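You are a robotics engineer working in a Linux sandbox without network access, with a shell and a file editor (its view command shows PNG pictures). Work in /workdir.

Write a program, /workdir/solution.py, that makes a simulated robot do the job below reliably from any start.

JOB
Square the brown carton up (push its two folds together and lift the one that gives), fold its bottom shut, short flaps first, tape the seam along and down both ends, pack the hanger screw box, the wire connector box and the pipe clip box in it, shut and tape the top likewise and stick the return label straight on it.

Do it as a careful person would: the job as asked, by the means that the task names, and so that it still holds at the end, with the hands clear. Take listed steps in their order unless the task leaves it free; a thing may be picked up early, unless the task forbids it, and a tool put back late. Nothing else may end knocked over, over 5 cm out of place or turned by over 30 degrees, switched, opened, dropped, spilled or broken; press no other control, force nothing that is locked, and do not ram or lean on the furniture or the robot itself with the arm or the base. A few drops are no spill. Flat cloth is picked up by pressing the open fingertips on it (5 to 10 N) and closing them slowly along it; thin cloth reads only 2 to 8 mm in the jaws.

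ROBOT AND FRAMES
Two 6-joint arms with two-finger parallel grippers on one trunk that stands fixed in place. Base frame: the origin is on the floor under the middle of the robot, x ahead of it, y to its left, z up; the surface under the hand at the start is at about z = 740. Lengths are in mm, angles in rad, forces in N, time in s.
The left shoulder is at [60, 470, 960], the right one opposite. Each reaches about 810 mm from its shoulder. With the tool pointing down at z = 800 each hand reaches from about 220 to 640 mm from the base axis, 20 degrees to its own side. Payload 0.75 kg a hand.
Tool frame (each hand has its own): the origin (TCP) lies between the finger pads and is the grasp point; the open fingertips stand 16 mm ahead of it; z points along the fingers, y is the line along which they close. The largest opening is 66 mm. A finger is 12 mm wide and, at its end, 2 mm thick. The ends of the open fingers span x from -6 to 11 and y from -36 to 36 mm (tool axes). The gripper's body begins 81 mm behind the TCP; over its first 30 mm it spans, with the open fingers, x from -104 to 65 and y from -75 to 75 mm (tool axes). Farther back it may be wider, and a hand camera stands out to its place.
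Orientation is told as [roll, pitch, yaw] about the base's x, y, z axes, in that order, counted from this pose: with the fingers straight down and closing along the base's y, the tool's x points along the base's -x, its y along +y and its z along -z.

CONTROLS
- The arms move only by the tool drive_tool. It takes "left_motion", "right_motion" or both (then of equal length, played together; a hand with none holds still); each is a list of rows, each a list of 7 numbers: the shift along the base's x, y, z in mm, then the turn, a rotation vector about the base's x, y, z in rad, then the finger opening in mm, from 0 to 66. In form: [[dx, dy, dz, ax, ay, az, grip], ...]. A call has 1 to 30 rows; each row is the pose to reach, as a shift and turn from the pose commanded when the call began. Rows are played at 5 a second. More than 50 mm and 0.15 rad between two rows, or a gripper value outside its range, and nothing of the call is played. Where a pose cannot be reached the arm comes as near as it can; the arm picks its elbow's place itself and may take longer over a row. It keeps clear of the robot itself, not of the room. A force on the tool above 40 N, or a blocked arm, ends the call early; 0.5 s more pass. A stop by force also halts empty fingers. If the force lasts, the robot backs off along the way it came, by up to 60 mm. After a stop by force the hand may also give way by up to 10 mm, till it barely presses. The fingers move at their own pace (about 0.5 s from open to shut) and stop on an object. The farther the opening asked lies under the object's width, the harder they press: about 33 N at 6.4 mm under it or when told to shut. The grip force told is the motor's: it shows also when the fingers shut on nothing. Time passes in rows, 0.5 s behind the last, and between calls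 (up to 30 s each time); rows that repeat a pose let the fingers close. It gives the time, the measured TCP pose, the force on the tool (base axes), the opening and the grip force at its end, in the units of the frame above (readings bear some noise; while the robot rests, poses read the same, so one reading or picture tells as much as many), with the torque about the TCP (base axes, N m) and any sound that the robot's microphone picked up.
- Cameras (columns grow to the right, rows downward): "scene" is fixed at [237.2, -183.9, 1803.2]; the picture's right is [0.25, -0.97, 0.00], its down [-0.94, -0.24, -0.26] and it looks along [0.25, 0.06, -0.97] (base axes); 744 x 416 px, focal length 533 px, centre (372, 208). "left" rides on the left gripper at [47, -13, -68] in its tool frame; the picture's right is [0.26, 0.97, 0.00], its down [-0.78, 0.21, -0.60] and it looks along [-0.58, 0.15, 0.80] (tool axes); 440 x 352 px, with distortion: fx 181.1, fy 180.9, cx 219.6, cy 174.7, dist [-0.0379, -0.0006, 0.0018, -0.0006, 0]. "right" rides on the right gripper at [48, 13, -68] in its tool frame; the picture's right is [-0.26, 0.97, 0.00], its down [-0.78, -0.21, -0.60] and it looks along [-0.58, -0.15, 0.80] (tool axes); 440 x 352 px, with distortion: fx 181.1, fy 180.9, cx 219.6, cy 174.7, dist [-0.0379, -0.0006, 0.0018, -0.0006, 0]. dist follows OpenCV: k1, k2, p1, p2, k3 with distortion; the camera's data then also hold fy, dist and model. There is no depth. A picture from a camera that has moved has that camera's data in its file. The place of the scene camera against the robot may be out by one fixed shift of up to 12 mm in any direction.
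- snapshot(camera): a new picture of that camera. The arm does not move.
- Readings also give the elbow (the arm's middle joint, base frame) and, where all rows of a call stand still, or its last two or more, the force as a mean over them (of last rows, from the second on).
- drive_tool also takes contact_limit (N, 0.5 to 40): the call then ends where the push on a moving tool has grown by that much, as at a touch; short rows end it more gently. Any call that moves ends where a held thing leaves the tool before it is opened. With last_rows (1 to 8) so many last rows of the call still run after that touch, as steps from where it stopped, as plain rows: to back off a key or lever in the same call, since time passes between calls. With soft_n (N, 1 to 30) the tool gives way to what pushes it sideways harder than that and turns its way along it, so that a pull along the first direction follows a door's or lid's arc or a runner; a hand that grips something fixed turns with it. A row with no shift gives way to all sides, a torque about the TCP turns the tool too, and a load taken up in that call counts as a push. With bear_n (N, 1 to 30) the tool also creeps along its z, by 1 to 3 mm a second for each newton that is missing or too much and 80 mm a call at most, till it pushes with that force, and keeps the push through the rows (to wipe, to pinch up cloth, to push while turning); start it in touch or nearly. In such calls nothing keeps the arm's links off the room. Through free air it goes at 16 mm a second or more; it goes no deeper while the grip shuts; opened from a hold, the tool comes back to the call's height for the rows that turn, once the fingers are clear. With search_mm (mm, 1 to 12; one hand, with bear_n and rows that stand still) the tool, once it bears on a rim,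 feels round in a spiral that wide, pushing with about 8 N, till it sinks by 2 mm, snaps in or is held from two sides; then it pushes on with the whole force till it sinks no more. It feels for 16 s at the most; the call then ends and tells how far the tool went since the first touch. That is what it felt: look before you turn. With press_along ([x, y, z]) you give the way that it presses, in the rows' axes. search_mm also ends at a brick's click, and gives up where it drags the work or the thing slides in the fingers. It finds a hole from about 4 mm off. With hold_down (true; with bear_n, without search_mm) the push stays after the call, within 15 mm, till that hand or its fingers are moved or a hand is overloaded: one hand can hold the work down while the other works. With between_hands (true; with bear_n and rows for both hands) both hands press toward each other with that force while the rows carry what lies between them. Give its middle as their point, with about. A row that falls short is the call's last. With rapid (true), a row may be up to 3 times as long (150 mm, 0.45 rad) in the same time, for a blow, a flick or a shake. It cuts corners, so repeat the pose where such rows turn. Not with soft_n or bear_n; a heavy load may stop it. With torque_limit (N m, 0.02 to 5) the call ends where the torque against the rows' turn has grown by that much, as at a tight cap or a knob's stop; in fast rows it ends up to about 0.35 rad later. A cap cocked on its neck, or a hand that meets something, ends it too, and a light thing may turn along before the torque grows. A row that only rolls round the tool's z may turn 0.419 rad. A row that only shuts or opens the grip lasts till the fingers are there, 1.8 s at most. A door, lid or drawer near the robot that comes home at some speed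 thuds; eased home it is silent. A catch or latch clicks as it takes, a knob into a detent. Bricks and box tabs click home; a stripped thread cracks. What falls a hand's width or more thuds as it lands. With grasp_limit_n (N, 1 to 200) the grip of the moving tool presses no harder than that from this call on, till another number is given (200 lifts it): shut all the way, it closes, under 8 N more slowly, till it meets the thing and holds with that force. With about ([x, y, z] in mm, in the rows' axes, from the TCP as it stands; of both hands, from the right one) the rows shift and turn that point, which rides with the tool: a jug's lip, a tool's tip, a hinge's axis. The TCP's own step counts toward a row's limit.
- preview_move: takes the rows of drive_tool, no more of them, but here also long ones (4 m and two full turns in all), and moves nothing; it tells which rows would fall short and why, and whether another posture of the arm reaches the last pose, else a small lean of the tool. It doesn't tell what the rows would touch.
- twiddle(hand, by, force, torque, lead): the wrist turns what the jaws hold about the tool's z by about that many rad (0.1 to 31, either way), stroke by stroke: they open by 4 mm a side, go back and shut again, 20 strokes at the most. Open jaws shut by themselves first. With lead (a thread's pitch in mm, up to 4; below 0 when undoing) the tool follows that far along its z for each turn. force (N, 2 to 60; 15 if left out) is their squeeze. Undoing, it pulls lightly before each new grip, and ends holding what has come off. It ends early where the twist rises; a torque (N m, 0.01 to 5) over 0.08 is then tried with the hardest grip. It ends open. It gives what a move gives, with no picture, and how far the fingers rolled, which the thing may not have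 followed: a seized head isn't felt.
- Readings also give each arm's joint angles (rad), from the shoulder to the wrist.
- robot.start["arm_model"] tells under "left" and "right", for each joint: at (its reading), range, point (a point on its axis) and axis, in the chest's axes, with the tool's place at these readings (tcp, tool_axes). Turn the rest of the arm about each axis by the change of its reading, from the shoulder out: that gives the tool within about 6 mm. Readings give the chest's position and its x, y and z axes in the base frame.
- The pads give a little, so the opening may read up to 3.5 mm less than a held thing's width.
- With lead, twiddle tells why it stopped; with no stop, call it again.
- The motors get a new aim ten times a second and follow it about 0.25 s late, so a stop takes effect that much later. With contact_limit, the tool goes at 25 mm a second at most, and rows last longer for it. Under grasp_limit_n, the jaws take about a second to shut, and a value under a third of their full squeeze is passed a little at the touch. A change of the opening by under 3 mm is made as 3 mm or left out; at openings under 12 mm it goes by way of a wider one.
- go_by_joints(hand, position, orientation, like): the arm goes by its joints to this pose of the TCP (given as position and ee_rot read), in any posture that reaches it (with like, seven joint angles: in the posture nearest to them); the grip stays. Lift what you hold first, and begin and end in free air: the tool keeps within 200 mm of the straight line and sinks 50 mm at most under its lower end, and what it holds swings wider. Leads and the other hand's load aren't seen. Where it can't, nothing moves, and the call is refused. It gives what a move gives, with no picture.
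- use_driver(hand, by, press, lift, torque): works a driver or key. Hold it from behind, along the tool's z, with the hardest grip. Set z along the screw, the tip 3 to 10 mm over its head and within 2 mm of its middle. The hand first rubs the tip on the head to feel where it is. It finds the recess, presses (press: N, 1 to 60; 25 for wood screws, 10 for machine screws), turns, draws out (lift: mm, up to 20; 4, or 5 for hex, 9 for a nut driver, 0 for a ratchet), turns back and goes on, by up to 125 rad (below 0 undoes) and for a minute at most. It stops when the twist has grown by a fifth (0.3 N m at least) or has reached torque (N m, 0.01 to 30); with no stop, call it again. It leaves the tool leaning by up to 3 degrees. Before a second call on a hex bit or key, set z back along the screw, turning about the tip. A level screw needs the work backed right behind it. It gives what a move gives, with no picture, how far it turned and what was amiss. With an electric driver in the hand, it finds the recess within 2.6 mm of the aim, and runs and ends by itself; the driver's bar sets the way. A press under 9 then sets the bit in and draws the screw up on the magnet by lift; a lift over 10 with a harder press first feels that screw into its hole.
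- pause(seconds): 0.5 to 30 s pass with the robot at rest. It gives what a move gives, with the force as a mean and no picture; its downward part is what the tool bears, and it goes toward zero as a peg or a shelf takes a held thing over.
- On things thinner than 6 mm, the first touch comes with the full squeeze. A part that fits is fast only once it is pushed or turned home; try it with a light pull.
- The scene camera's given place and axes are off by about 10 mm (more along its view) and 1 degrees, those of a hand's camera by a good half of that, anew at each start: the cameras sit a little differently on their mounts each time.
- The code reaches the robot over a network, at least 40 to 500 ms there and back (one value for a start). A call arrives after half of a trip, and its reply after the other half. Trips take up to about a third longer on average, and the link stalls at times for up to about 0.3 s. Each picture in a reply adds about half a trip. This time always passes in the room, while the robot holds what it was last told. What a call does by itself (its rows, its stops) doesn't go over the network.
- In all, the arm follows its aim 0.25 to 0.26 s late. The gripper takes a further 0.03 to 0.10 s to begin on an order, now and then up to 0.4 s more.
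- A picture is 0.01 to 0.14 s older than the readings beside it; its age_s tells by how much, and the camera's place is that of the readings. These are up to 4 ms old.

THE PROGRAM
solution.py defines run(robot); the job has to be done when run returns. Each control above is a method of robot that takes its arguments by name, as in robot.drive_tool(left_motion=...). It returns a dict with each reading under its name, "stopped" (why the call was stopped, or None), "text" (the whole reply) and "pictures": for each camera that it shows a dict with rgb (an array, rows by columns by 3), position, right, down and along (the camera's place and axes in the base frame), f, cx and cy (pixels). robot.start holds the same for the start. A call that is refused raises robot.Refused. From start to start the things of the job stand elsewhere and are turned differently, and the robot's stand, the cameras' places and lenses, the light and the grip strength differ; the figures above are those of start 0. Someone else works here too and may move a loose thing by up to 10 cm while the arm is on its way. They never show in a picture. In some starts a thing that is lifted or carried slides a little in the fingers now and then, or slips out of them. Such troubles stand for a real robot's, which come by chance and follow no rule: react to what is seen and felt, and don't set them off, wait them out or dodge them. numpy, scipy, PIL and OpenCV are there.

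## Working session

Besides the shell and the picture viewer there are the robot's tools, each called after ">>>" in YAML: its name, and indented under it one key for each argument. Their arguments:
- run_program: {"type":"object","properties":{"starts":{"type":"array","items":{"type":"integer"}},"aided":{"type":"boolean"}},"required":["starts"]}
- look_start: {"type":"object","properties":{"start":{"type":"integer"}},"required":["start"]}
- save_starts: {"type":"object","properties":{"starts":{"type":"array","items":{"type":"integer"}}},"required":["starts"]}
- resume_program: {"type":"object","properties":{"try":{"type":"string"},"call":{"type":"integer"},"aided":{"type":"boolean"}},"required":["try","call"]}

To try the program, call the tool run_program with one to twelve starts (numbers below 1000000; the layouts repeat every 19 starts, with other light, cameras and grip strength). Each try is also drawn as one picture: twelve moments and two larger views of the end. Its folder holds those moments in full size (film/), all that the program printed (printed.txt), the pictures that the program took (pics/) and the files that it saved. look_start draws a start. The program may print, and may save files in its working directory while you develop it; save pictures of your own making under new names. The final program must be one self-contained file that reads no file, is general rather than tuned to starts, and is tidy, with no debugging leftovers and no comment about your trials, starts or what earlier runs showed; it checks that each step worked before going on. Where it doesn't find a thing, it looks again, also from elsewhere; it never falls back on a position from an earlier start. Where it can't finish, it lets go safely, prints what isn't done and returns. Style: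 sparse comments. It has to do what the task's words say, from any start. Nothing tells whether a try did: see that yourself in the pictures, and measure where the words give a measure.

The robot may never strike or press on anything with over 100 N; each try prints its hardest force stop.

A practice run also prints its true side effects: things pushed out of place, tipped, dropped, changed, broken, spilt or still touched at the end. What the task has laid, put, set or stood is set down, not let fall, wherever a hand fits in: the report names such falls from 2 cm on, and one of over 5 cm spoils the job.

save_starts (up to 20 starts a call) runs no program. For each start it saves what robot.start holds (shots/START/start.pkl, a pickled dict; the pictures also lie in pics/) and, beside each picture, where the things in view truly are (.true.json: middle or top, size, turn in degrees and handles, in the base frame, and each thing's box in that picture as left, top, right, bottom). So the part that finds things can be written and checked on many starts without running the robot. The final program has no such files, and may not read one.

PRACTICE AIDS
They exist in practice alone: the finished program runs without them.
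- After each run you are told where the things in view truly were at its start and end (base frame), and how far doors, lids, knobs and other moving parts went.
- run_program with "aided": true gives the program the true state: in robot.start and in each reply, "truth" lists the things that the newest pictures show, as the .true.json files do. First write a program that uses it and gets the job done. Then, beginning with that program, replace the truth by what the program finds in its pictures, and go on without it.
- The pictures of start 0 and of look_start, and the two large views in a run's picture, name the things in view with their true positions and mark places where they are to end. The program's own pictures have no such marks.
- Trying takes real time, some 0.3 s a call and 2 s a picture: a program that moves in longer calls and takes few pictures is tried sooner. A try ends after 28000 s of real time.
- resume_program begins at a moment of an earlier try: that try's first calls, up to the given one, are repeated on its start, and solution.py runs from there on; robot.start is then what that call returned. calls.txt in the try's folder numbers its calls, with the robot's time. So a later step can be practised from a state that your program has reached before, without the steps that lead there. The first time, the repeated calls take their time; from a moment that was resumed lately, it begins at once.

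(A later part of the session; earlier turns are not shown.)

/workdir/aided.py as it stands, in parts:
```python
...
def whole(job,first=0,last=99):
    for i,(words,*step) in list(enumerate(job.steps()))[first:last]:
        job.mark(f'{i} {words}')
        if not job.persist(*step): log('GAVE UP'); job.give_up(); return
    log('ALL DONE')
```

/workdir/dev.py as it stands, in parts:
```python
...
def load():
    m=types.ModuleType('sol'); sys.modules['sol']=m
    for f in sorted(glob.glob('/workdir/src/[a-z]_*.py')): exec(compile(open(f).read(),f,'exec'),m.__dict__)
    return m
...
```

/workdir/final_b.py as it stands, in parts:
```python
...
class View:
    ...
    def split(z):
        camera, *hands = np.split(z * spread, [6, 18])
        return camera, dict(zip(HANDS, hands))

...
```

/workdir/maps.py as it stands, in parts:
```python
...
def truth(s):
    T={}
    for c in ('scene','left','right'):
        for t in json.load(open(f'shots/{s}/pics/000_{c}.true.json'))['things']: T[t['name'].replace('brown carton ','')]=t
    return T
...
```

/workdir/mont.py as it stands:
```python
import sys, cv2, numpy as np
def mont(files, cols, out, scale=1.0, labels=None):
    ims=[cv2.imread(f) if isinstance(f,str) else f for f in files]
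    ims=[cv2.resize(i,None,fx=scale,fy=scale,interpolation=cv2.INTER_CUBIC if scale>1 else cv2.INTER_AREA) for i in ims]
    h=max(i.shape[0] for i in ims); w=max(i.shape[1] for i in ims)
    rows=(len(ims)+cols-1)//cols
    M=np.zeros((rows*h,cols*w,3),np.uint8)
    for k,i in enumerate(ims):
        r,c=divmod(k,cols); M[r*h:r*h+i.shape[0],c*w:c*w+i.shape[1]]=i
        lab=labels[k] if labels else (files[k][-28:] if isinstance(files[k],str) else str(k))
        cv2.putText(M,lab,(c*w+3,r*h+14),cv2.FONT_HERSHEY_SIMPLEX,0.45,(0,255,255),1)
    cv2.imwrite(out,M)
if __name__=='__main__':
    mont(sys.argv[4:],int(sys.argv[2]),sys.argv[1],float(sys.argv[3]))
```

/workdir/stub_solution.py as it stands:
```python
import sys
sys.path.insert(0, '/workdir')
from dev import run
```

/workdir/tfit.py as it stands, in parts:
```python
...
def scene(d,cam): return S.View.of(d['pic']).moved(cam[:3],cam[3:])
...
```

View /workdir/runs/146_start1020/film.png

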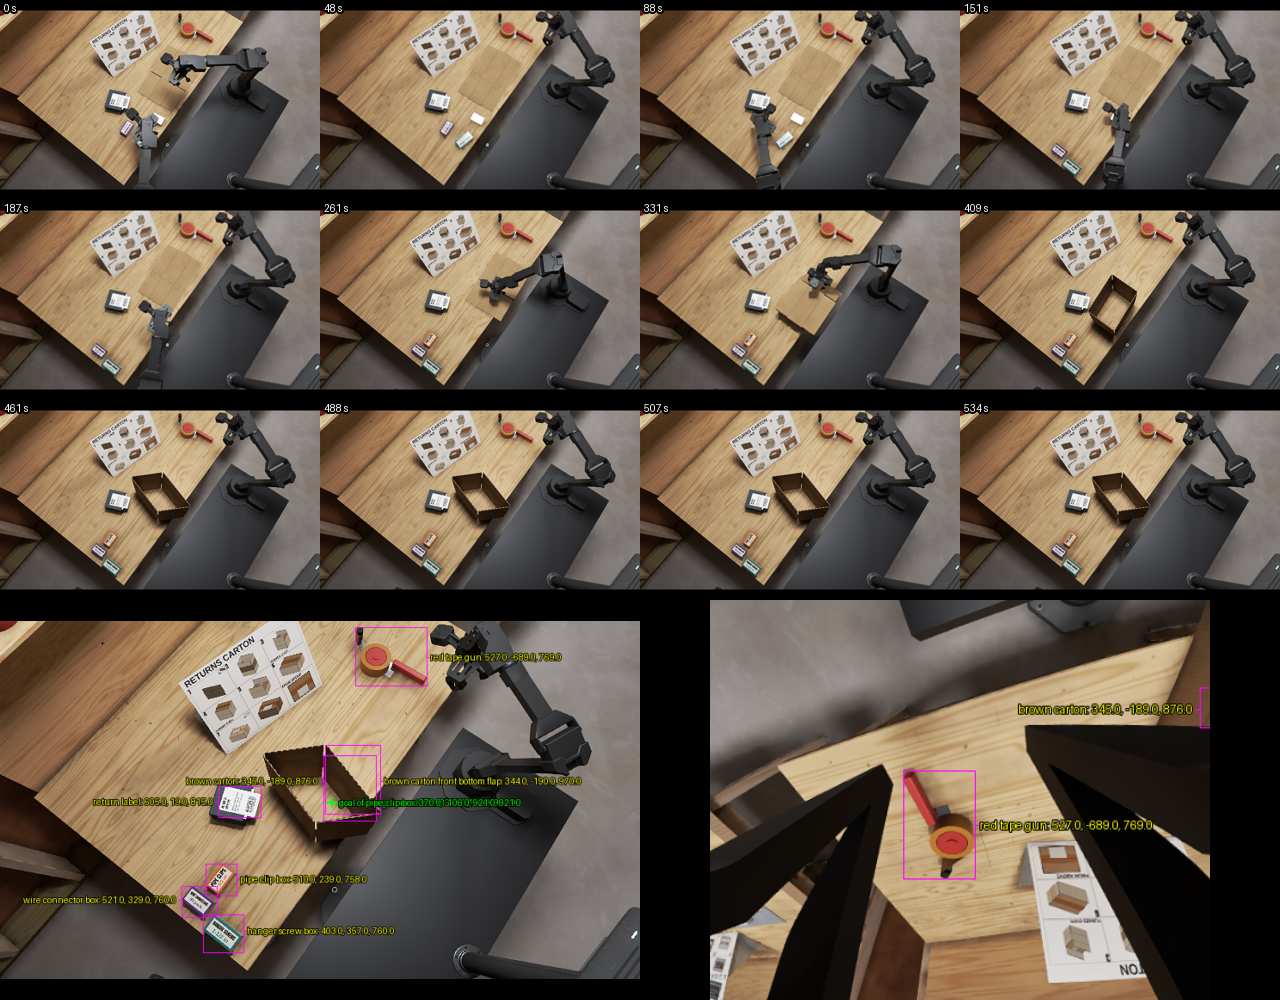

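```bash
cd /workdir; awk '$2>395 && $2<470' runs/146_start1020/calls.txt | tr '\n' ';'; echo; ls runs/146_start1020/pics | grep png | tr '\n' ' '; sed -n '/def line_up/,/def seal/p' src/d_steps.py
```

```text
172 396.8 s drive_tool;173 399.2 s drive_tool;174 404.6 s drive_tool;175 405.9 s go_by_joints;176 407.1 s go_by_joints;177 407.6 s snapshot;178 409.0 s snapshot;179 414.7 s drive_tool;180 416.1 s drive_tool;181 417.4 s drive_tool;182 418.6 s drive_tool;183 420.1 s drive_tool;184 421.5 s drive_tool;185 423.2 s drive_tool;186 424.8 s drive_tool;187 426.2 s drive_tool;188 428.1 s drive_tool;189 429.9 s drive_tool;190 431.6 s drive_tool;191 433.1 s drive_tool;192 434.8 s drive_tool;193 436.4 s drive_tool;194 437.9 s drive_tool;195 439.6 s drive_tool;196 441.4 s drive_tool;197 443.3 s pause;198 445.9 s drive_tool;199 447.6 s drive_tool;200 451.6 s drive_tool;201 452.9 s go_by_joints;202 454.2 s go_by_joints;203 454.8 s snapshot;204 457.3 s drive_tool;205 458.5 s drive_tool;206 459.7 s go_by_joints;207 461.0 s go_by_joints;208 461.4 s snapshot;209 463.7 s drive_tool;210 464.9 s drive_tool;211 466.2 s go_by_joints;212 467.4 s go_by_joints;213 467.9 s snapshot;
000_left.png 000_right.png 000_scene.png 002_scene.png 003_left.png 004_right.png 007_left.png 008_right.png 010_left.png 011_right.png 014_left.png 015_right.png 018_left.png 019_right.png 022_left.png 023_right.png 026_scene.png 028_left.png 031_scene.png 032_scene.png 035_left.png 039_right.png 043_right.png 047_left.png 064_left.png 083_left.png 099_scene.png 100_scene.png 101_scene.png 104_left.png 108_right.png 111_right.png 115_left.png 130_scene.png 132_scene.png 136_scene.png 138_scene.png 140_scene.png 144_scene.png 148_scene.png 184_scene.png 201_scene.png 208_scene.png 209_scene.png 235_scene.png 240_scene.png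 245_scene.png 250_scene.png 255_scene.png 260_scene.png 265_scene.png 270_scene.png 275_scene.png 280_scene.png 285_scene.png 290_scene.png     def line_up(self, *free):
        """Look at the standing carton and slide it back if it has left its place."""
        def excess(k):
            scene = STAGES['bottom' if k.c[2] == ON_FLAPS else 'top'], self.obstacles(), self.edges, k
            return place_costs(*scene, level(k.c, 0)[None], k.az)[0] - plan_place(*scene)[0] + (k.az - place.az) ** 2

        k = self.see_standing(*free)
        place = self.place_for(k.c[2])
        log('excess', excess(k), I(place.c), place.az)
        if excess(k) > self.tolerated + 250:
            k = self.slide(place)
            self.tolerated = min(excess(k), 300)
        return k

    # ---- flaps

    def fold_short(self):
        """Fold both short flaps far in, as they spring back; one that lands on the boxes stays under the right hand."""
        k, angles = self.carton, dict(self.flaps)
        packed = k.c[2] == ON_BOTTOM
        self.jaws.update(left=56, right=26 if packed else 56)

        def at(h, a):
            a = max(a, angles[h] - 25)
            if packed and h == 'right':
                return tip_at(flap_point(k, h, 56, min(a, 96), 42, 4), aim(k.az, 48))
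            R = aim(k.az + 90 + 90 * SIDE[h], np.interp(a, (85, 160), (27, -3)), 180)
            return tip_at(flap_point(k, h, np.interp(a, (60, 135), (62, 48)), a, 8 * packed, 4), R)

        first = {h: at(h, -90) for h in HANDS}
        self.travel({h: (level(p + SIDE[h] * 45 * k.e, k.c[2] + 165), R) for h, (p, R) in first.items()})
        self.go(first)
        self.settle(first, 3)
        stations = [a for a in (-8, 0, 8, 16, 26, 38, 52, 68, 84, 102, 120, 138, 155, 168) if a > min(angles[h] for h in HANDS) - 20]
        self.track({h: [at(h, a) for a in stations] for h in HANDS}, step=6)
        if packed:
            self.sync('right')
            self.press('right', 18, hold_down=True)
        self.wait(1)
        done = HANDS[:1] if packed else HANDS
        self.go({h: [at(h, 130), at(h, 95), at(h, 70)] for h in done}, step=14)
        self.withdraw(**{h: 70 * Z + SIDE[h] * 50 * k.e for h in done})
        self.flaps.update(left=95, right=95)
        self.see_standing(*done)
        if packed and self.tip('right')[2] > k.c[2] + 70:
            self.flaps['right'] = 55
        if min(self.flaps[h] for h in HANDS) < 82:
            raise Failed('a short flap stands up')

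    def pinch_flap(self, flap):
        """Anchor the carton by a standing flap."""
        self.jaws['right'] = 66
        p, R = tip_at(flap_point(self.carton, flap, 62, self.flaps[flap], 10, 0), aim(self.carton.az, 28))
        self.travel({'right': (p + 70 * Z, R)})
        self.land('right', p, R)
        self.grip('right', 0)
        if p[0] > self.edges[0]:
            self.press('right', 8, tries=1, hold_down=True)

    def swing_flap(self, flap, along=68):
        """Push a long flap round its crease with the left fingertips and hold it down."""
        k, start = self.carton, self.flaps[flap]
        inward = k.f if flap == 'front' else -k.f
        R = aim(k.az + (180 if flap == 'front' else 192), 45)
        hinge = flap_point(k, flap, 0, 0, along, 0)

        def at(a):
            return hinge + np.interp(a, (10, 45, 90), (68, 61, 52)) * (sin(a) * inward + cos(a) * Z)

        self.jaws['left'] = 0
        p = tip_at(at(start - 25) if start > 0 else hinge + (FLAP * sin(start) - 29) * inward + 62 * cos(start) * Z, R)[0]
        self.travel({'left': within_reach('left', level(p, hinge[2] + 135), R)})
        self.land('left', p, R)
        for a in [a for a in (-15, 0, 14, 28, 42, 56, 70) if a > start - 10]:
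            lead = (self.cmd['left'][0] - self.pose('left')[0]) @ inward
            if lead > 48:
                raise Failed(f'the {flap} flap is stuck')
            slack = max(0, lead - np.interp(a, (42, 70), (45, 12)))
            self.shift('left', at(a) - self.tip('left') - slack * inward, step=6)
            log('    ', a, (self.tip('left') - hinge) @ np.stack([inward, Z], 1), lead)
        self.shift('left', at(86) + (68 - along) * k.e - self.tip('left'), step=8)
        self.press('left', 13, hold_down=True)
        log('    flap down', self.tip('left')[2] - hinge[2])
        if not -15 < self.tip('left')[2] - hinge[2] < 22:
            raise Failed(f'the {flap} flap would not go down')
        self.flaps[flap] = 90

    def hold_flap(self, flap):
        """The stiffer right arm holds the carton by a folded long flap."""
        k = self.carton
        self.jaws['right'] = 36
        p, R = tip_at(k.at(8, 46 if flap == 'back' else -46, 56), aim(k.az, 26, 0 if flap == 'back' else 180))
        self.travel({'right': within_reach('right', p + (115 if flap == 'back' else 80) * Z, R)})
        self.land('right', p + 12 * Z, R)
        self.press('right', 14, hold_down=True)

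    def straddle(self, side):
        """Spread the left fingers over the seam, which frees the right hand; too low, a finger would catch in it."""
        k, low = self.carton, self.tip('left')[2]
        self.sync('left')
        for rise in 16, 7, 7, 7, 7:
            if self.tip('left')[2] < low + 7:
                self.shift('left', rise * Z)
        self.jaws['left'] = 66
        self.shift('left', level(k.at(68, 8 * side) - self.tip('left'), 0), step=15, rest=3)
        for _ in range(3):
            across = k.local(self.tip('left'))[1]
            if abs(across) > 5:
                self.shift('left', -across * k.f, step=10)
        log('    straddle', self.tip('left')[2] - low)
        self.press('left', 10, hold_down=True)
        self.withdraw(right=100 * Z - 60 * k.e)
        if abs(self.see_standing('front', 'back', hidden=True).local(self.tip('left'))[1]) > 24:
            raise Failed('the fingers are beside the seam')

    def shut(self):
        """Fold all flaps, the short ones first; the left hand ends across the seam."""
        k = self.carton
        packed = k.c[2] == ON_BOTTOM
        first, last = ('front', 'back') if packed else ('back', 'front')
        if self.flaps[first] < 40:
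            if packed or min(self.flaps[h] for h in HANDS) < 88:
                self.fold_short()
                self.mark('long')
            if not packed:
                self.pinch_flap(last)
            self.swing_flap(first, -15 if packed else 68)
            self.sync('right')
            self.grip('right', 26 if packed else 66)
            self.shift('right', 65 * Z, step=20)
            self.glance()
            self.hold_flap(first)
            self.sync('left')
            self.shift('left', 130 * Z + 20 * k.e)
        else:
            self.hold_flap(first)
        self.swing_flap(last)
        self.straddle(-1 if packed else 1)
        if min(self.flaps.values()) < 76 and self.attempt < 3:
            raise Failed('a long flap stands up')
        self.flaps.update(front=90, back=90)

    def seal(self):
```

View /workdir/v/a.png

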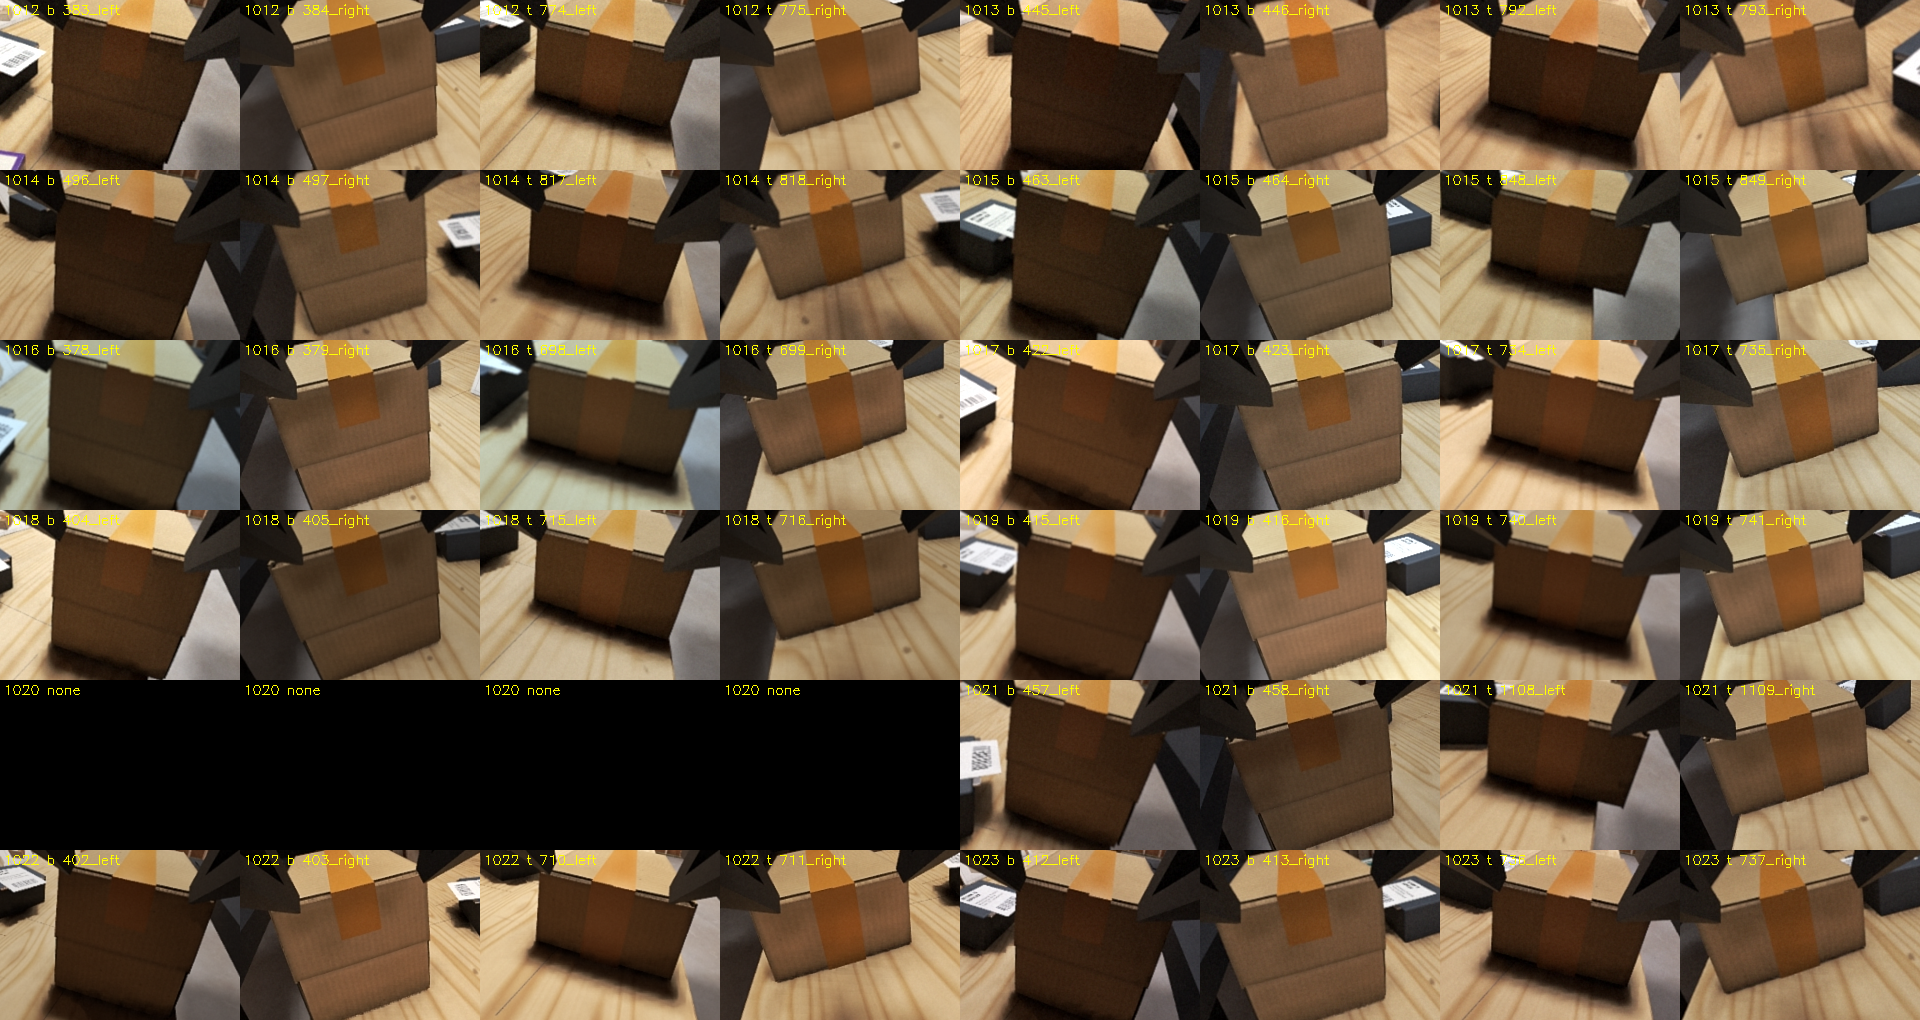

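```bash
cd /workdir; d=runs/146_start1020/pics; python3 mont.py v/b.png 2 1.1 $d/184_scene.png $d/201_scene.png $d/209_scene.png $d/235_scene.png; python3 - <<'E'
import cv2,numpy as np
ims=[]
for f in 'runs/146_start1013/pics/445_left.png','runs/146_start1014/pics/496_left.png':
    im=cv2.imread(f)[::-1,::-1][165:335,100:340].astype(float)
    im=cv2.GaussianBlur(im,(0,0),1.2); r=np.log(im[...,2]+4)-np.log(im[...,1]+4)
    ims+= [np.uint8(np.clip(im*3.2,0,255)), np.repeat(np.uint8(np.clip((r-np.median(r[40:140,60:170]))*700+128,0,255))[...,None],3,2)]
cv2.imwrite('v/c.png',cv2.resize(np.hstack(ims),None,fx=1.6,fy=1.6))
E
sed -n '/def see_standing/,/def see_[a-z_]*(self/p' src/c_eyes.py;  sed -n '/def stand_up/,/def line_up/p' src/d_steps.py
```

```text
    def see_standing(self, *free, hidden=False):
        scene, k = self.view('scene'), self.carton
        fit, x = fit_standing(scene, self.empty, k.c[2], vec(*k.c[:2], k.az, 0, *self.flaps.values()), free)
        log('fit', round(fit)) if fit < 1.5 * LEAST_FIT else 0
        if fit < LEAST_FIT * (.3 if hidden else 1):
            raise Failed('the carton is not where it stood')
        self.carton = Thing((x[0], x[1], k.c[2]), x[2])
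        self.flaps.update({flap: angle for flap, angle in zip(FLAPS, x[4:]) if flap in free})
        self.remember(scene, standing_faces(scene, k.c[2], *x))
        return self.carton

    def glance(self, hidden=True):
        """Look at the standing carton; where the arms hide it, it is taken to stand as it did."""
        try:
            return self.see_standing(hidden=hidden)
        except Failed:
            return self.carton

    def views_of(self, spot, hand):
        """Pictures of a spot over the carton: the scene camera's if it lies well within that, then one from a hand."""
        scene = self.view('scene')
        if np.all(abs(scene.project(spot) - scene.centre) < scene.centre - 50 * scene.focal / norm(spot - scene.eye)):
            yield scene
        R = aim(self.carton.az + 90 + 90 * SIDE[hand], 30)
        self.jaws[hand] = 66
        self.travel({hand: (spot - 160 * R[:, 2], R)})
        yield self.view(hand)

    def see_held_label(self, hand, az):
    def stand_up(self):
        if self.carton.c[2] != ON_FLAPS:
            self.square()
            k, place = self.carton, self.place_for(ON_FLAPS)
            self.carry(Thing(k.at(-103 / np.tan(np.radians(self.wall_angle)), -17, 103), k.az), Thing(place.at(0, 18, 17), place.az), 90, place)
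        self.see_standing()

    def turn_over(self):
        if self.carton.c[2] != ON_BOTTOM:
            k, place = self.see_standing(), self.place_for(ON_BOTTOM)
            self.carry(Thing(k.at(z=-18), k.az), Thing(place.at(z=18), place.az), 180, place)
        self.see_standing()

    def slide(self, place):
        k, up = self.carton, 30 if self.carton.c[2] == ON_BOTTOM else 17
        place = Thing(level(place.c, k.c[2]), place.az)
        self.carry(Thing(k.at(z=up), k.az), Thing(place.at(z=up), place.az), 0, place)
        log('SLIDE from', I(k.c), round(k.az), 'to', I(place.c), place.az)
        return self.see_standing()

    def line_up(self, *free):
```

View /workdir/v/b.png

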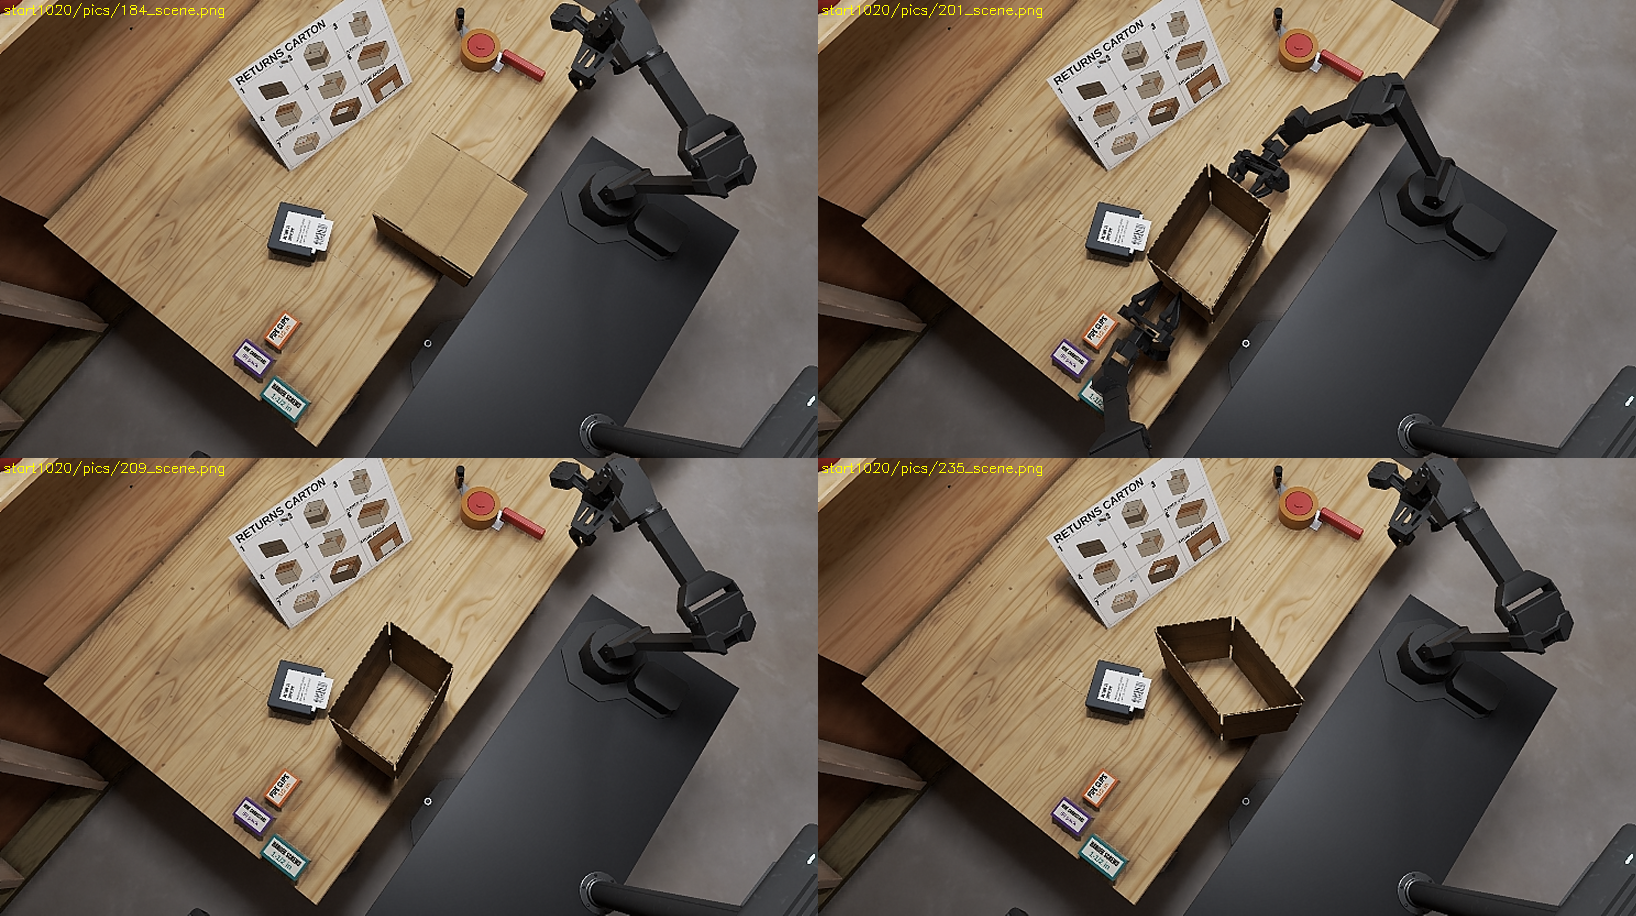

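View /workdir/v/c.png

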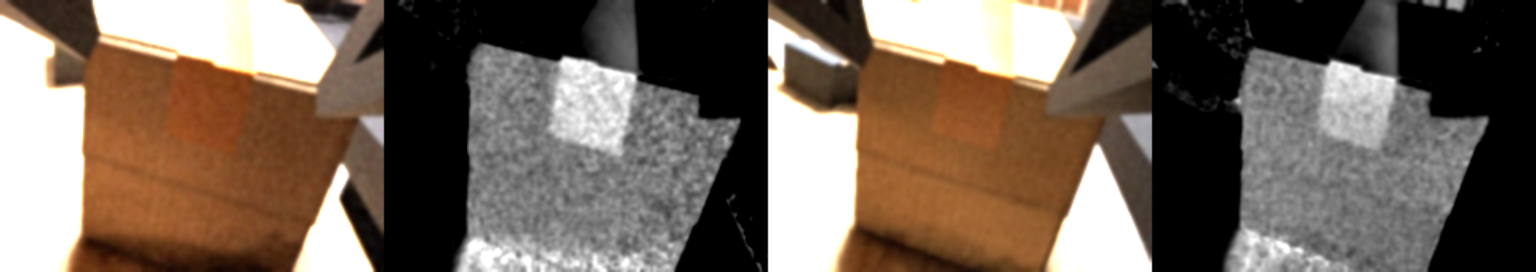

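```bash
cd /workdir; cat aided.py | head -120; cp stub_solution.py solution.py; for s in 1012 1013 1014 1021; do echo $s; cat runs/146_start$s/printed.txt | head -3; done
```

```text
class Aided(Job):
    """Own perception throughout; the truth, where there is one, is only logged."""
    watch=0
    def snap(s,c): return s.view(c)
    def has(s,n): return n in getattr(s,'seen',())
    def tstand(s):
        T={n:s.truth[n] for n in s.seen}; g=s.carton; cs=[]
        for n,t in T.items():
            if n.endswith('flap') and n.split()[0] in('front','back') and 'axis' in t and abs(t['axis'][2])<.2:
                pv=vec(*t['pivot']); az=wrap(azimuth(t['axis'])-90,180)+90; f=heading(az-90); cs.append((pv-np.sign((pv-g.c)@f)*87*f,az))
        if not cs: return None,{}
        k=Thing(level(np.mean([c for c,_ in cs],0),g.c[2]),np.mean([a for _,a in cs])); ang={}
        for n in FLAPS:
            m=f"{n} {'bottom' if g.c[2]>850 else 'top'} flap"
            if m in T:
                d=k.local(vec(*T[m]['pivot'])); ang[('left' if d[0]>0 else 'right') if n in('left','right') else ('back' if d[1]>0 else 'front')]=T[m]['now']
        return k,ang
    def shear(s): T=s.truth; return [T[k]['now'] if k!='back wall' else 180-T[k]['now'] for k in ('left wall','right wall','back wall') if s.has(k)][:1]
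    def see_standing(s,*free,**kw):
        g=s.carton
        try: super().see_standing(*free,**kw)
        finally:
            k=s.carton; t,ang=s.tstand()
            log('  standing',I(k.c),'%.0f'%k.az,'moved',I((k.c-g.c)[:2]),'err',I([*(k.c-t.c)[:2],k.az-t.az]) if t else '?',' '.join(f"{n[0]}{'*'*(n in free)}{s.flaps[n]:.0f}/{ang.get(n,np.nan):.0f}".replace('/nan','') for n in FLAPS),s.shear())
        return k
    def see_lying(s,wide=True):
        try: super().see_lying(wide)
        finally:
            k=s.carton; t=s.truth['inside'] if s.has('inside') else None
            log('  lying',I(k.c),'%.0f'%k.az,'ang %.0f'%s.wall_angle,s.shear(),'err',I([*(k.c-vec(*t['top'])-45*heading(t['yaw']+90))[:2],wrap(k.az-t['yaw']-180)]) if t else '?')
        return k
    def survey(s):
        super().survey(); log('  edges',I(s.edges),'carton',I(s.carton.c),'%.0f'%s.carton.az,'label',I(s.label.c),'%.0f'%s.label.az,'gun',I(s.gun.c),'%.0f'%s.gun.az,[I(b.c[:2]) for b in s.boxes.values()])
    def tgun(s,hand):
        t=s.truth['red tape gun']; c=vec(*t['centre']); h=vec(*t['handles'][0]); a=unit(c-h); R=s.pose(hand)[1]
        w=unit(np.cross(a,-SIDE[hand]*R[:,1])); u=turn(w,-10.3)@a; return h,np.stack([u,np.cross(w,u),w],1)
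    def gst(s,tag,hand):
        txt=''
        if s.watch and s.truth:
            s.snap('scene'); k=s.tstand()[0]
            if s.has('red tape gun'):
                k=s.tk=k or getattr(s,'tk',s.carton); o,A=s.tgun(hand); txt=f"true {I(k.local(o+A@ROLLER_AT)*(SIDE[hand],1,1))} slope {np.degrees(np.arctan2(-A[2,0],-SIDE[hand]*A[:,0]@k.e)):.0f} carton {I([*s.carton.local(k.c)[:2],k.az-s.carton.az])}"
        log('  ',str((tuple(round(x) for x in tag[0]),tag[1])),'est',I(s.roller(hand)),txt,'g%.0f'%s.opening(hand),*(('holder',I(s.carton.local(s.tip(HANDS[hand=='left']))),I(s.carton.axes@s.force(HANDS[hand=='left'])),'F',I(s.carton.axes@s.force(hand))) if s.watch else ()))
    def gpose(s,hand):
        if not(s.watch and s.truth): return
        s.snap('right')
        if s.has('red tape gun'):
            o,A=s.tgun(hand); R=s.pose(hand)[1]; log('   gun',hand,'true lean %.0f'%np.degrees(np.arctan2(A[:,0]@R[:,0],A[:,0]@R[:,2])),'off',I((o-s.tip(hand))@A),'held',I(s.held),'g%.0f'%s.opening(hand))
    def lab(s,tag):
        if not(s.watch and s.truth): return
        s.snap('scene'); k=s.tstand()[0] or s.carton
        if s.has('return label'): t=s.truth['return label']; log('  ',tag,I(k.local(vec(*t['centre']))),'yaw',round(wrap(t['yaw']+90-k.az,180)),'tilt',t['tilt'],s.sounds); s.sounds.clear()
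def whole(job,first=0,last=99):
    for i,(words,*step) in list(enumerate(job.steps()))[first:last]:
        job.mark(f'{i} {words}')
        if not job.persist(*step): log('GAVE UP'); job.give_up(); return
    log('ALL DONE')
1012
Trouble: the tape gun slipped from the fingers.
The carton is packed, taped and labelled.
1013
Trouble: an arm was stopped on its way.
The carton is packed, taped and labelled.
1014
Trouble: the tape gun slipped from the fingers.
The carton is packed, taped and labelled.
1021
Trouble: the tape gun slipped from the fingers.
Trouble: the tape gun stays on edge.
Trouble: the tape gun stays on edge.
```

```bash
cd /workdir; cat > /tmp/f.py <<'E'
import glob,os,json,sys
for s in sys.argv[2:]:
    fs=sorted(glob.glob(f'/workdir/runs/{sys.argv[1]}_start{s}/pics/*.json'),key=lambda f:int(os.path.basename(f).split('_')[0]))
    J=[json.load(open(f)) for f in fs]
    idx=[i for i in range(len(fs)-2) if all('right' in fs[i+j] for j in range(3)) and J[i]['position'][1]<-740 and abs(J[i+1]['position'][1]-J[i]['position'][1]-180)<30]
    print(s,[os.path.basename(fs[i])[:-5] for i in idx])
    if idx: print('  before:',[os.path.basename(f)[:-5] for f in fs[idx[0]-8:idx[0]+8]])
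E
python3 /tmp/f.py 146 1012 1014 1021; cat > cfg.py <<'E'
exec(open('/workdir/aided.py').read())
def main(s):
    s.watch=0
    whole(s,int(s.stepname[0]) if s.stepname[:1].isdigit() else 0,3)
E
```

```text
1012 ['579_right']
  before: ['475_left', '483_scene', '493_scene', '519_scene', '533_scene', '565_scene', '567_right', '577_scene', '579_right', '581_right', '583_right', '585_right', '587_right', '597_right', '599_right', '601_scene']
1014 ['331_right']
  before: ['233_scene', '240_scene', '241_scene', '265_scene', '286_scene', '317_scene', '319_right', '329_scene', '331_right', '333_right', '335_right', '337_right', '339_right', '341_scene', '367_scene', '369_right']
1021 ['850_right', '865_right', '880_right', '895_right', '909_right', '924_right', '939_right', '954_right', '968_right', '983_right', '1000_right', '1015_right', '1029_right', '1044_right', '1059_right', '1074_right']
  before: ['806_scene', '822_left', '823_scene', '824_right', '831_right', '838_right', '839_scene', '848_scene', '850_right', '852_right', '854_right', '856_right', '863_scene', '865_right', '867_right', '869_right']
```

```bash
cd /workdir; a=runs/146_start1012/pics; b=runs/146_start1014/pics; c=runs/146_start1021/pics; python3 mont.py v/b.png 4 1.0 $a/567_right.png $a/585_right.png $b/319_right.png $b/337_right.png $c/831_right.png $c/838_right.png $c/856_right.png $c/871_right.png $c/886_right.png $c/901_right.png $c/930_right.png $c/1080_right.png; for s in 1012 1014; do awk 'NR>1' runs/146_start$s/calls.txt >/dev/null; done; sed -n '/def grip_gun/,/def raise_gun/p' src/d_steps.py; sed -n '/def hover_over_gun/,/def grip_gun/p' src/d_steps.py
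```

```text
    def grip_gun(self, along):
        self.land('right', self.gun.at(along, 17, 42), aim(self.gun.az, 0))
        self.grip('right', 0)
        if not self.holds('right'):
            raise Failed('the fingers missed the tape gun')

    def raise_gun(self, p, R, ahead):
    def hover_over_gun(self):
        """Bring the open fingers over the handle, which the hand's camera finds from close by."""
        for _ in range(3):
            gun = self.gun
            self.jaws['right'] = 56
            self.travel({'right': (gun.at(-100, 17, 160), aim(gun.az, 0))})
            self.gun = find_gun(self.view('right')) or self.see_gun()
            if norm(self.gun.c - gun.c) < 25 and abs(self.gun.az - gun.az) < 15:
                return self.gun
        raise Failed('the tape gun keeps moving')

    def grip_gun(self, along):
```

View /workdir/v/b.png

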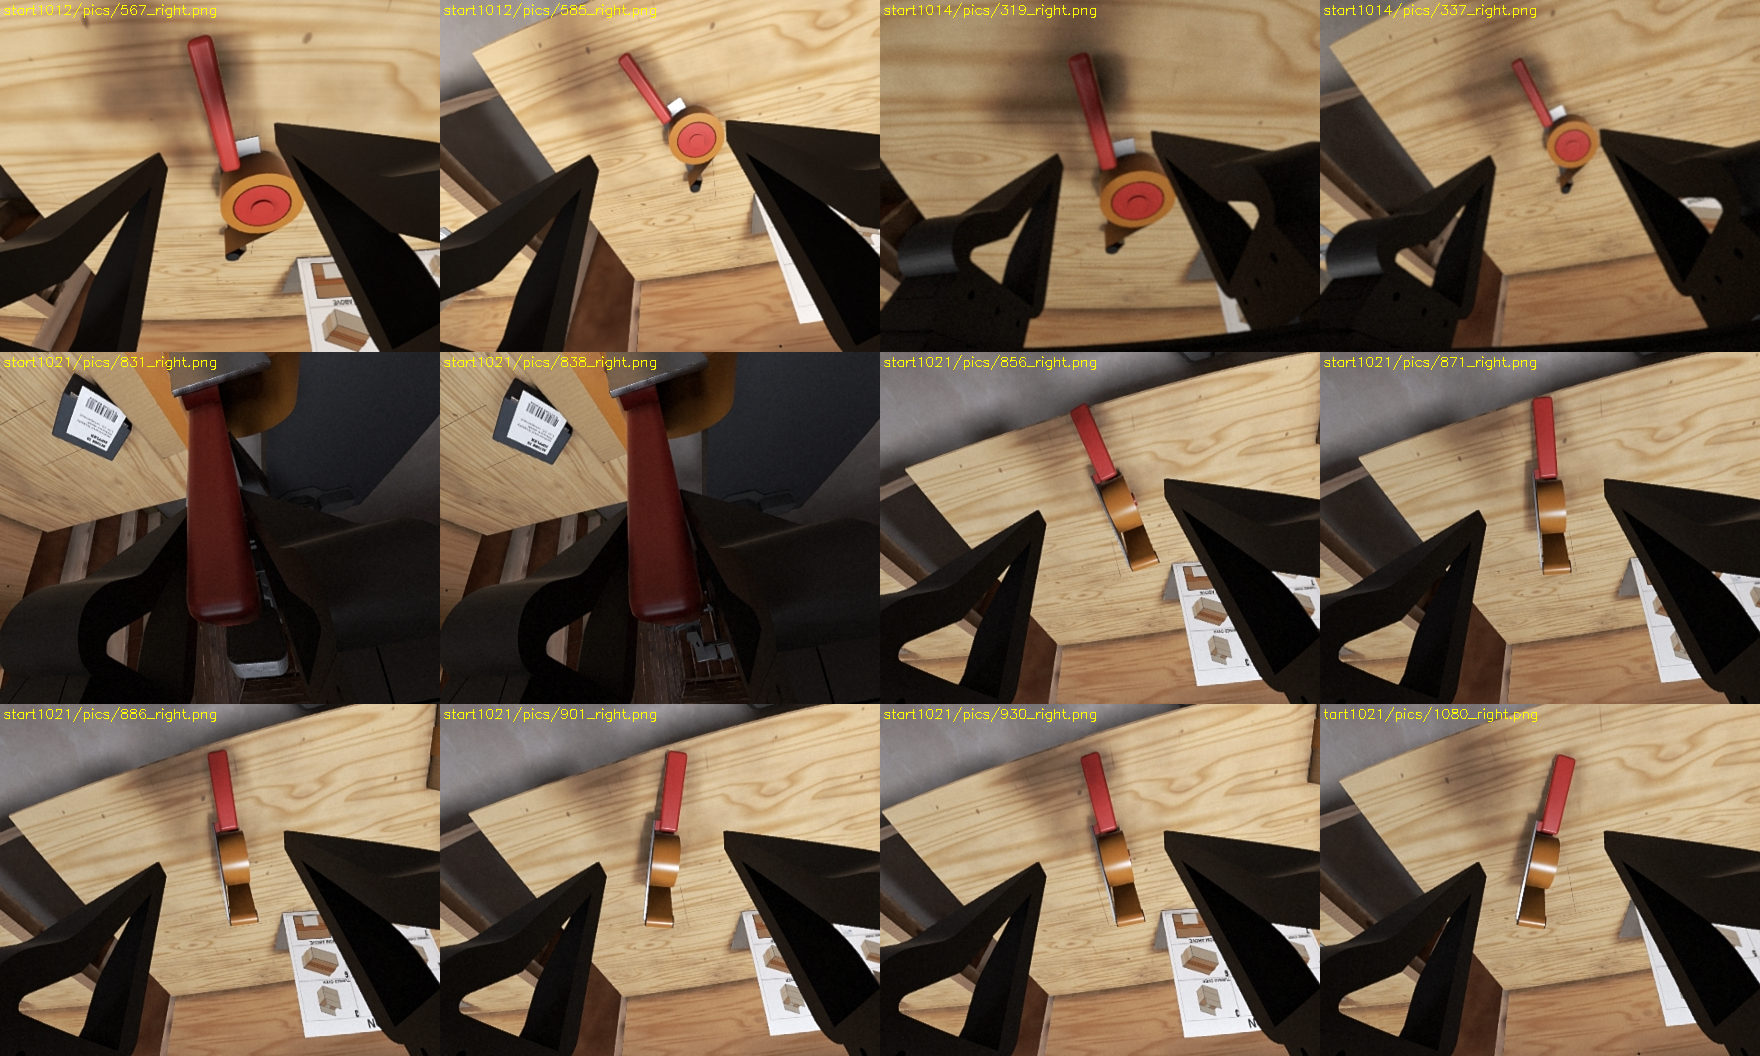

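```bash
cd /workdir; python3 - <<'E'
import glob,os,json
for s,ps in (1021,('831_right','838_right','839_scene','848_scene')),(1012,('567_right','577_scene')):
  for p in ps: j=json.load(open(f'runs/146_start{s}/pics/{p}.json')); print(s,p,{k:v for k,v in j.items() if k in('clock','age_s','position','time')})
L=[l.split() for l in open('runs/146_start1021/calls.txt') if l[0].isdigit()]
# pictures are numbered by every call and picture; find by order
fs=sorted(glob.glob('runs/146_start1021/pics/*.png'),key=lambda f:int(os.path.basename(f).split('_')[0]))[3:]
snaps=[l for l in L if l[3]=='snapshot']; print(len(fs),len(snaps))
for f,l in zip(fs,snaps):
    if 820<int(os.path.basename(f).split('_')[0])<852: print(os.path.basename(f),l)
i=[k for k,f in enumerate(fs) if '839_scene' in f][0]; n=int(snaps[i][0])
for l in L[n-8:n+10]: print(l)
E
grep -n "== back" -A16 runs/142_start116/log.txt | cut -c1-200 | tail -42
```

```text
1021 831_right {'position': [258.5, -164.9, 1179.4], 'age_s': 0.035}
1021 838_right {'position': [259.9, -164.1, 1174.9], 'age_s': 0.029}
1021 839_scene {'position': [324.4, -119.1, 1812.9], 'age_s': 0.089}
1021 848_scene {'position': [324.4, -119.1, 1812.9], 'age_s': 0.103}
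1012 567_right {'position': [412.4, -627.9, 964.5], 'age_s': 0.041}
1012 577_scene {'position': [339.5, -114.2, 1802.8], 'age_s': 0.021}
247 247
822_left.png ['794', '1568.0', 's', 'snapshot']
823_scene.png ['795', '1568.5', 's', 'snapshot']
824_right.png ['796', '1569.0', 's', 'snapshot']
831_right.png ['803', '1579.9', 's', 'snapshot']
838_right.png ['810', '1596.3', 's', 'snapshot']
839_scene.png ['811', '1596.9', 's', 'snapshot']
848_scene.png ['820', '1615.7', 's', 'snapshot']
850_right.png ['822', '1618.4', 's', 'snapshot']
['804', '1582.0', 's', 'drive_tool']
['805', '1584.2', 's', 'drive_tool']
['806', '1590.2', 's', 'drive_tool']
['807', '1591.3', 's', 'go_by_joints']
['808', '1594.0', 's', 'drive_tool']
['809', '1596.0', 's', 'drive_tool']
['810', '1596.3', 's', 'snapshot']
['811', '1596.9', 's', 'snapshot']
['812', '1602.7', 's', 'drive_tool']
['813', '1605.7', 's', 'drive_tool']
['814', '1607.5', 's', 'drive_tool']
['815', '1608.6', 's', 'drive_tool']
['816', '1611.6', 's', 'drive_tool']
['817', '1612.8', 's', 'go_by_joints']
['818', '1613.8', 's', 'go_by_joints']
['819', '1615.3', 's', 'drive_tool']
['820', '1615.7', 's', 'snapshot']
['821', '1618.1', 's', 'drive_tool']
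603:== back @call 574 pics 139 clock 893 real 1266 cpu 70
604-#575 R(271,-125,1214) lag(-4,-2,12) F(4,5,2) g22
605-#576 R(271,-125,1214) lag(-4,-2,12) F(5,7,5) g22
606-   held share 0.52 [ 6.1 10.   0.6 -4.7]
607-#579 R(549,-630,1065) lag(12,-5,30) F(13,-9,-3) g22
608-#580 R(545,-627,1007) lag(3,-3,7) F(2,-1,1) g22
609-#581 R(545,-628,1007) lag(2,0,9) F(1,-2,0) g22
610-#582 R(451,-665,901) lag(-20,-1,-81) F(-0,0,1) g2 !!stopped in row 13 (right hand): the held thing left the tool; the comm
611-#583 R(426,-673,789) lag(-2,-5,-7) F(1,-1,4) g0
612-#584 R(425,-673,787) lag(-1,-1,-5) F(1,-0,3) g56
613-#585 R(422,-672,893) lag(2,0,9) F(1,1,-6) g56
614-#586 R(422,-675,903) lag(1,1,-4) F(-9,4,0) g56
615-   share 0.00 [ -30. -314.   42.]
616-#588 R(345,-641,1040) lag(-5,1,2) F(8,-4,2) g66
617-   share 0.00 [ -30. -368.   60.]
618-#590 R(345,-501,1044) lag(-9,5,-5) F(8,-2,4) g66
619-   share 0.00 [ -30. -368.   60.]
```

```bash
cd /workdir; cat > cfg.py <<'E'
exec(open('/workdir/aided.py').read())
import os
def main(s):
    s.watch=0
    whole(s,int(s.stepname[0]) if s.stepname[:1].isdigit() else 0,3 if abs(s.truth['inside']['top'][1]+242)<2 else 9)
E
python3 - <<'E'
import pickle,glob
d=pickle.load(open(sorted(glob.glob('/workdir/runs/142_start116/p/*scene.pkl'))[0],'rb')); print([ (t['name'],t.get('top')) for t in d['truth'] if 'inside' in t['name']])
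E
```

```text
[('brown carton inside', [402.0, -208.0, 828.0])]
```

>>> run_program:
  starts: [1020,1021]
  aided: true

```text
start 1020: the program ran to its end; ended at 798 s after 373 calls; force stops 0; side effects: none; picture: runs/147_start1020/film.png
truly, at the start (base frame, mm): brown carton middle [450.0, -238.0, 742.0], turned -85.0 degrees; hanger screw box middle [342.0, 116.0, 760.0], turned 77.0 degrees; brown carton inside top [406.0, -242.0, 828.0], turned -85.0 degrees; wire connector box middle [474.0, 124.0, 760.0], turned 95.0 degrees; pipe clip box middle [354.0, -37.0, 758.0], turned 9.0 degrees; return label middle [605.0, 19.0, 815.0], turned -66.0 degrees; brown carton left bottom flap middle [357.0, -211.0, 749.0], turned to 0.0 degrees (shut 90.0, open 0.0); brown carton front bottom flap middle [357.0, -246.0, 742.0], turned to 0.0 degrees (shut 90.0, open 0.0); brown carton left wall middle [447.0, -203.0, 749.0], turned to 2.0 degrees (shut 90.0, open 0.0); brown carton back bottom flap middle [372.0, -415.0, 752.0], turned to 0.0 degrees (shut 90.0, open 0.0); brown carton left top flap middle [536.0, -195.0, 749.0], turned to 0.0 degrees (shut 90.0, open 0.0); label feeder middle [628.0, 29.0, 777.0], turned -66.0 degrees; brown carton back wall middle [465.0, -407.0, 752.0], turned to 178.0 degrees (shut 90.0, open 0.0); brown carton front top flap middle [543.0, -229.0, 742.0], turned to 0.0 degrees (shut 90.0, open 0.0); brown carton back top flap middle [559.0, -399.0, 752.0], turned to 0.0 degrees (shut 90.0, open 0.0)
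truly, at the end (base frame, mm): brown carton middle [303.0, -29.0, 876.0], turned -88.0 degrees; hanger screw box middle [399.0, 357.0, 760.0], turned -180.0 degrees; brown carton inside top [390.0, -25.0, 921.0], turned -88.0 degrees; wire connector box middle [522.0, 329.0, 760.0], turned -179.0 degrees; pipe clip box middle [512.0, 241.0, 758.0], turned -89.0 degrees; return label middle [605.0, 19.0, 815.0], turned -66.0 degrees; brown carton left wall middle [385.0, 95.0, 876.0], turned to 88.7 degrees (shut 90.0, open 0.0); red tape gun middle [532.0, -689.0, 769.0], turned 4.0 degrees
truly, parts that move: brown carton left bottom flap turns from 90 (shut) to 0 (open) degrees: 0 at the start, -0.2 to 163.3 on the way, 95.9 at the end; brown carton front bottom flap turns from 90 (shut) to 0 (open) degrees: 0 at the start, -1.8 to 90.5 on the way, 90.5 at the end; brown carton left wall turns from 90 (shut) to 0 (open) degrees: 2 at the start, 2 to 135 on the way, 88.7 at the end; brown carton back bottom flap turns from 90 (shut) to 0 (open) degrees: 0 at the start, -1.5 to 90.4 on the way, 90.4 at the end; brown carton left top flap turns from 90 (shut) to 0 (open) degrees: 0 at the start, -0.2 to 0 on the way, -0.2 at the end; brown carton back wall turns from 90 (shut) to 0 (open) degrees: 178 at the start, 45 to 178 on the way, 91.3 at the end; brown carton front top flap turns from 90 (shut) to 0 (open) degrees: 0 at the start, -0.5 to 7.6 on the way, 0.4 at the end; brown carton back top flap turns from 90 (shut) to 0 (open) degrees: 0 at the start, 0 to 8.8 on the way, 1.5 at the end

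start 1021: the program ran to its end; ended at 1524 s after 768 calls; force stops 0; side effects: none; picture: runs/147_start1021/film.png
truly, at the start (base frame, mm): brown carton middle [449.0, -262.0, 742.0], turned -104.0 degrees; hanger screw box middle [351.0, 96.0, 760.0], turned -93.0 degrees; brown carton inside top [406.0, -251.0, 828.0], turned -104.0 degrees; wire connector box middle [475.0, 209.0, 760.0], turned 83.0 degrees; pipe clip box middle [372.0, -27.0, 758.0], turned -175.0 degrees; return label middle [509.0, -2.0, 815.0], turned -59.0 degrees; brown carton left bottom flap middle [370.0, -205.0, 749.0], turned to 0.0 degrees (shut 90.0, open 0.0); brown carton front bottom flap middle [358.0, -238.0, 742.0], turned to 0.0 degrees (shut 90.0, open 0.0); brown carton left wall middle [457.0, -228.0, 749.0], turned to 2.0 degrees (shut 90.0, open 0.0); brown carton back bottom flap middle [315.0, -403.0, 752.0], turned to 0.0 degrees (shut 90.0, open 0.0); label feeder middle [531.0, 11.0, 777.0], turned -59.0 degrees; brown carton left top flap middle [545.0, -250.0, 749.0], turned to 0.0 degrees (shut 90.0, open 0.0); brown carton back wall middle [406.0, -426.0, 752.0], turned to 178.0 degrees (shut 90.0, open 0.0); brown carton front top flap middle [540.0, -285.0, 742.0], turned to 0.0 degrees (shut 90.0, open 0.0); brown carton back top flap middle [497.0, -450.0, 752.0], turned to 0.0 degrees (shut 90.0, open 0.0)
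truly, at the end (base frame, mm): brown carton middle [419.0, -26.0, 792.0], turned -86.0 degrees; return label middle [509.0, -2.0, 815.0], turned -59.0 degrees; red tape gun middle [492.0, -646.0, 769.0], turned -1.0 degrees
truly, parts that move: brown carton left bottom flap turns from 90 (shut) to 0 (open) degrees: 0 at the start, -0.1 to 161.8 on the way, 89.8 at the end; brown carton front bottom flap turns from 90 (shut) to 0 (open) degrees: 0 at the start, -0.3 to 90.5 on the way, 90 at the end; brown carton left wall turns from 90 (shut) to 0 (open) degrees: 2 at the start, 2 to 135 on the way, 88.3 at the end; brown carton back bottom flap turns from 90 (shut) to 0 (open) degrees: 0 at the start, 0 to 90.5 on the way, 90 at the end; brown carton left top flap turns from 90 (shut) to 0 (open) degrees: 0 at the start, -1.2 to 162.4 on the way, 97 at the end; brown carton back wall turns from 90 (shut) to 0 (open) degrees: 178 at the start, 45 to 178 on the way, 91.7 at the end; brown carton front top flap turns from 90 (shut) to 0 (open) degrees: 0 at the start, -38.8 to 90.3 on the way, 90.3 at the end; brown carton back top flap turns from 90 (shut) to 0 (open) degrees: 0 at the start, -2.8 to 90.5 on the way, 90.3 at the end
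```

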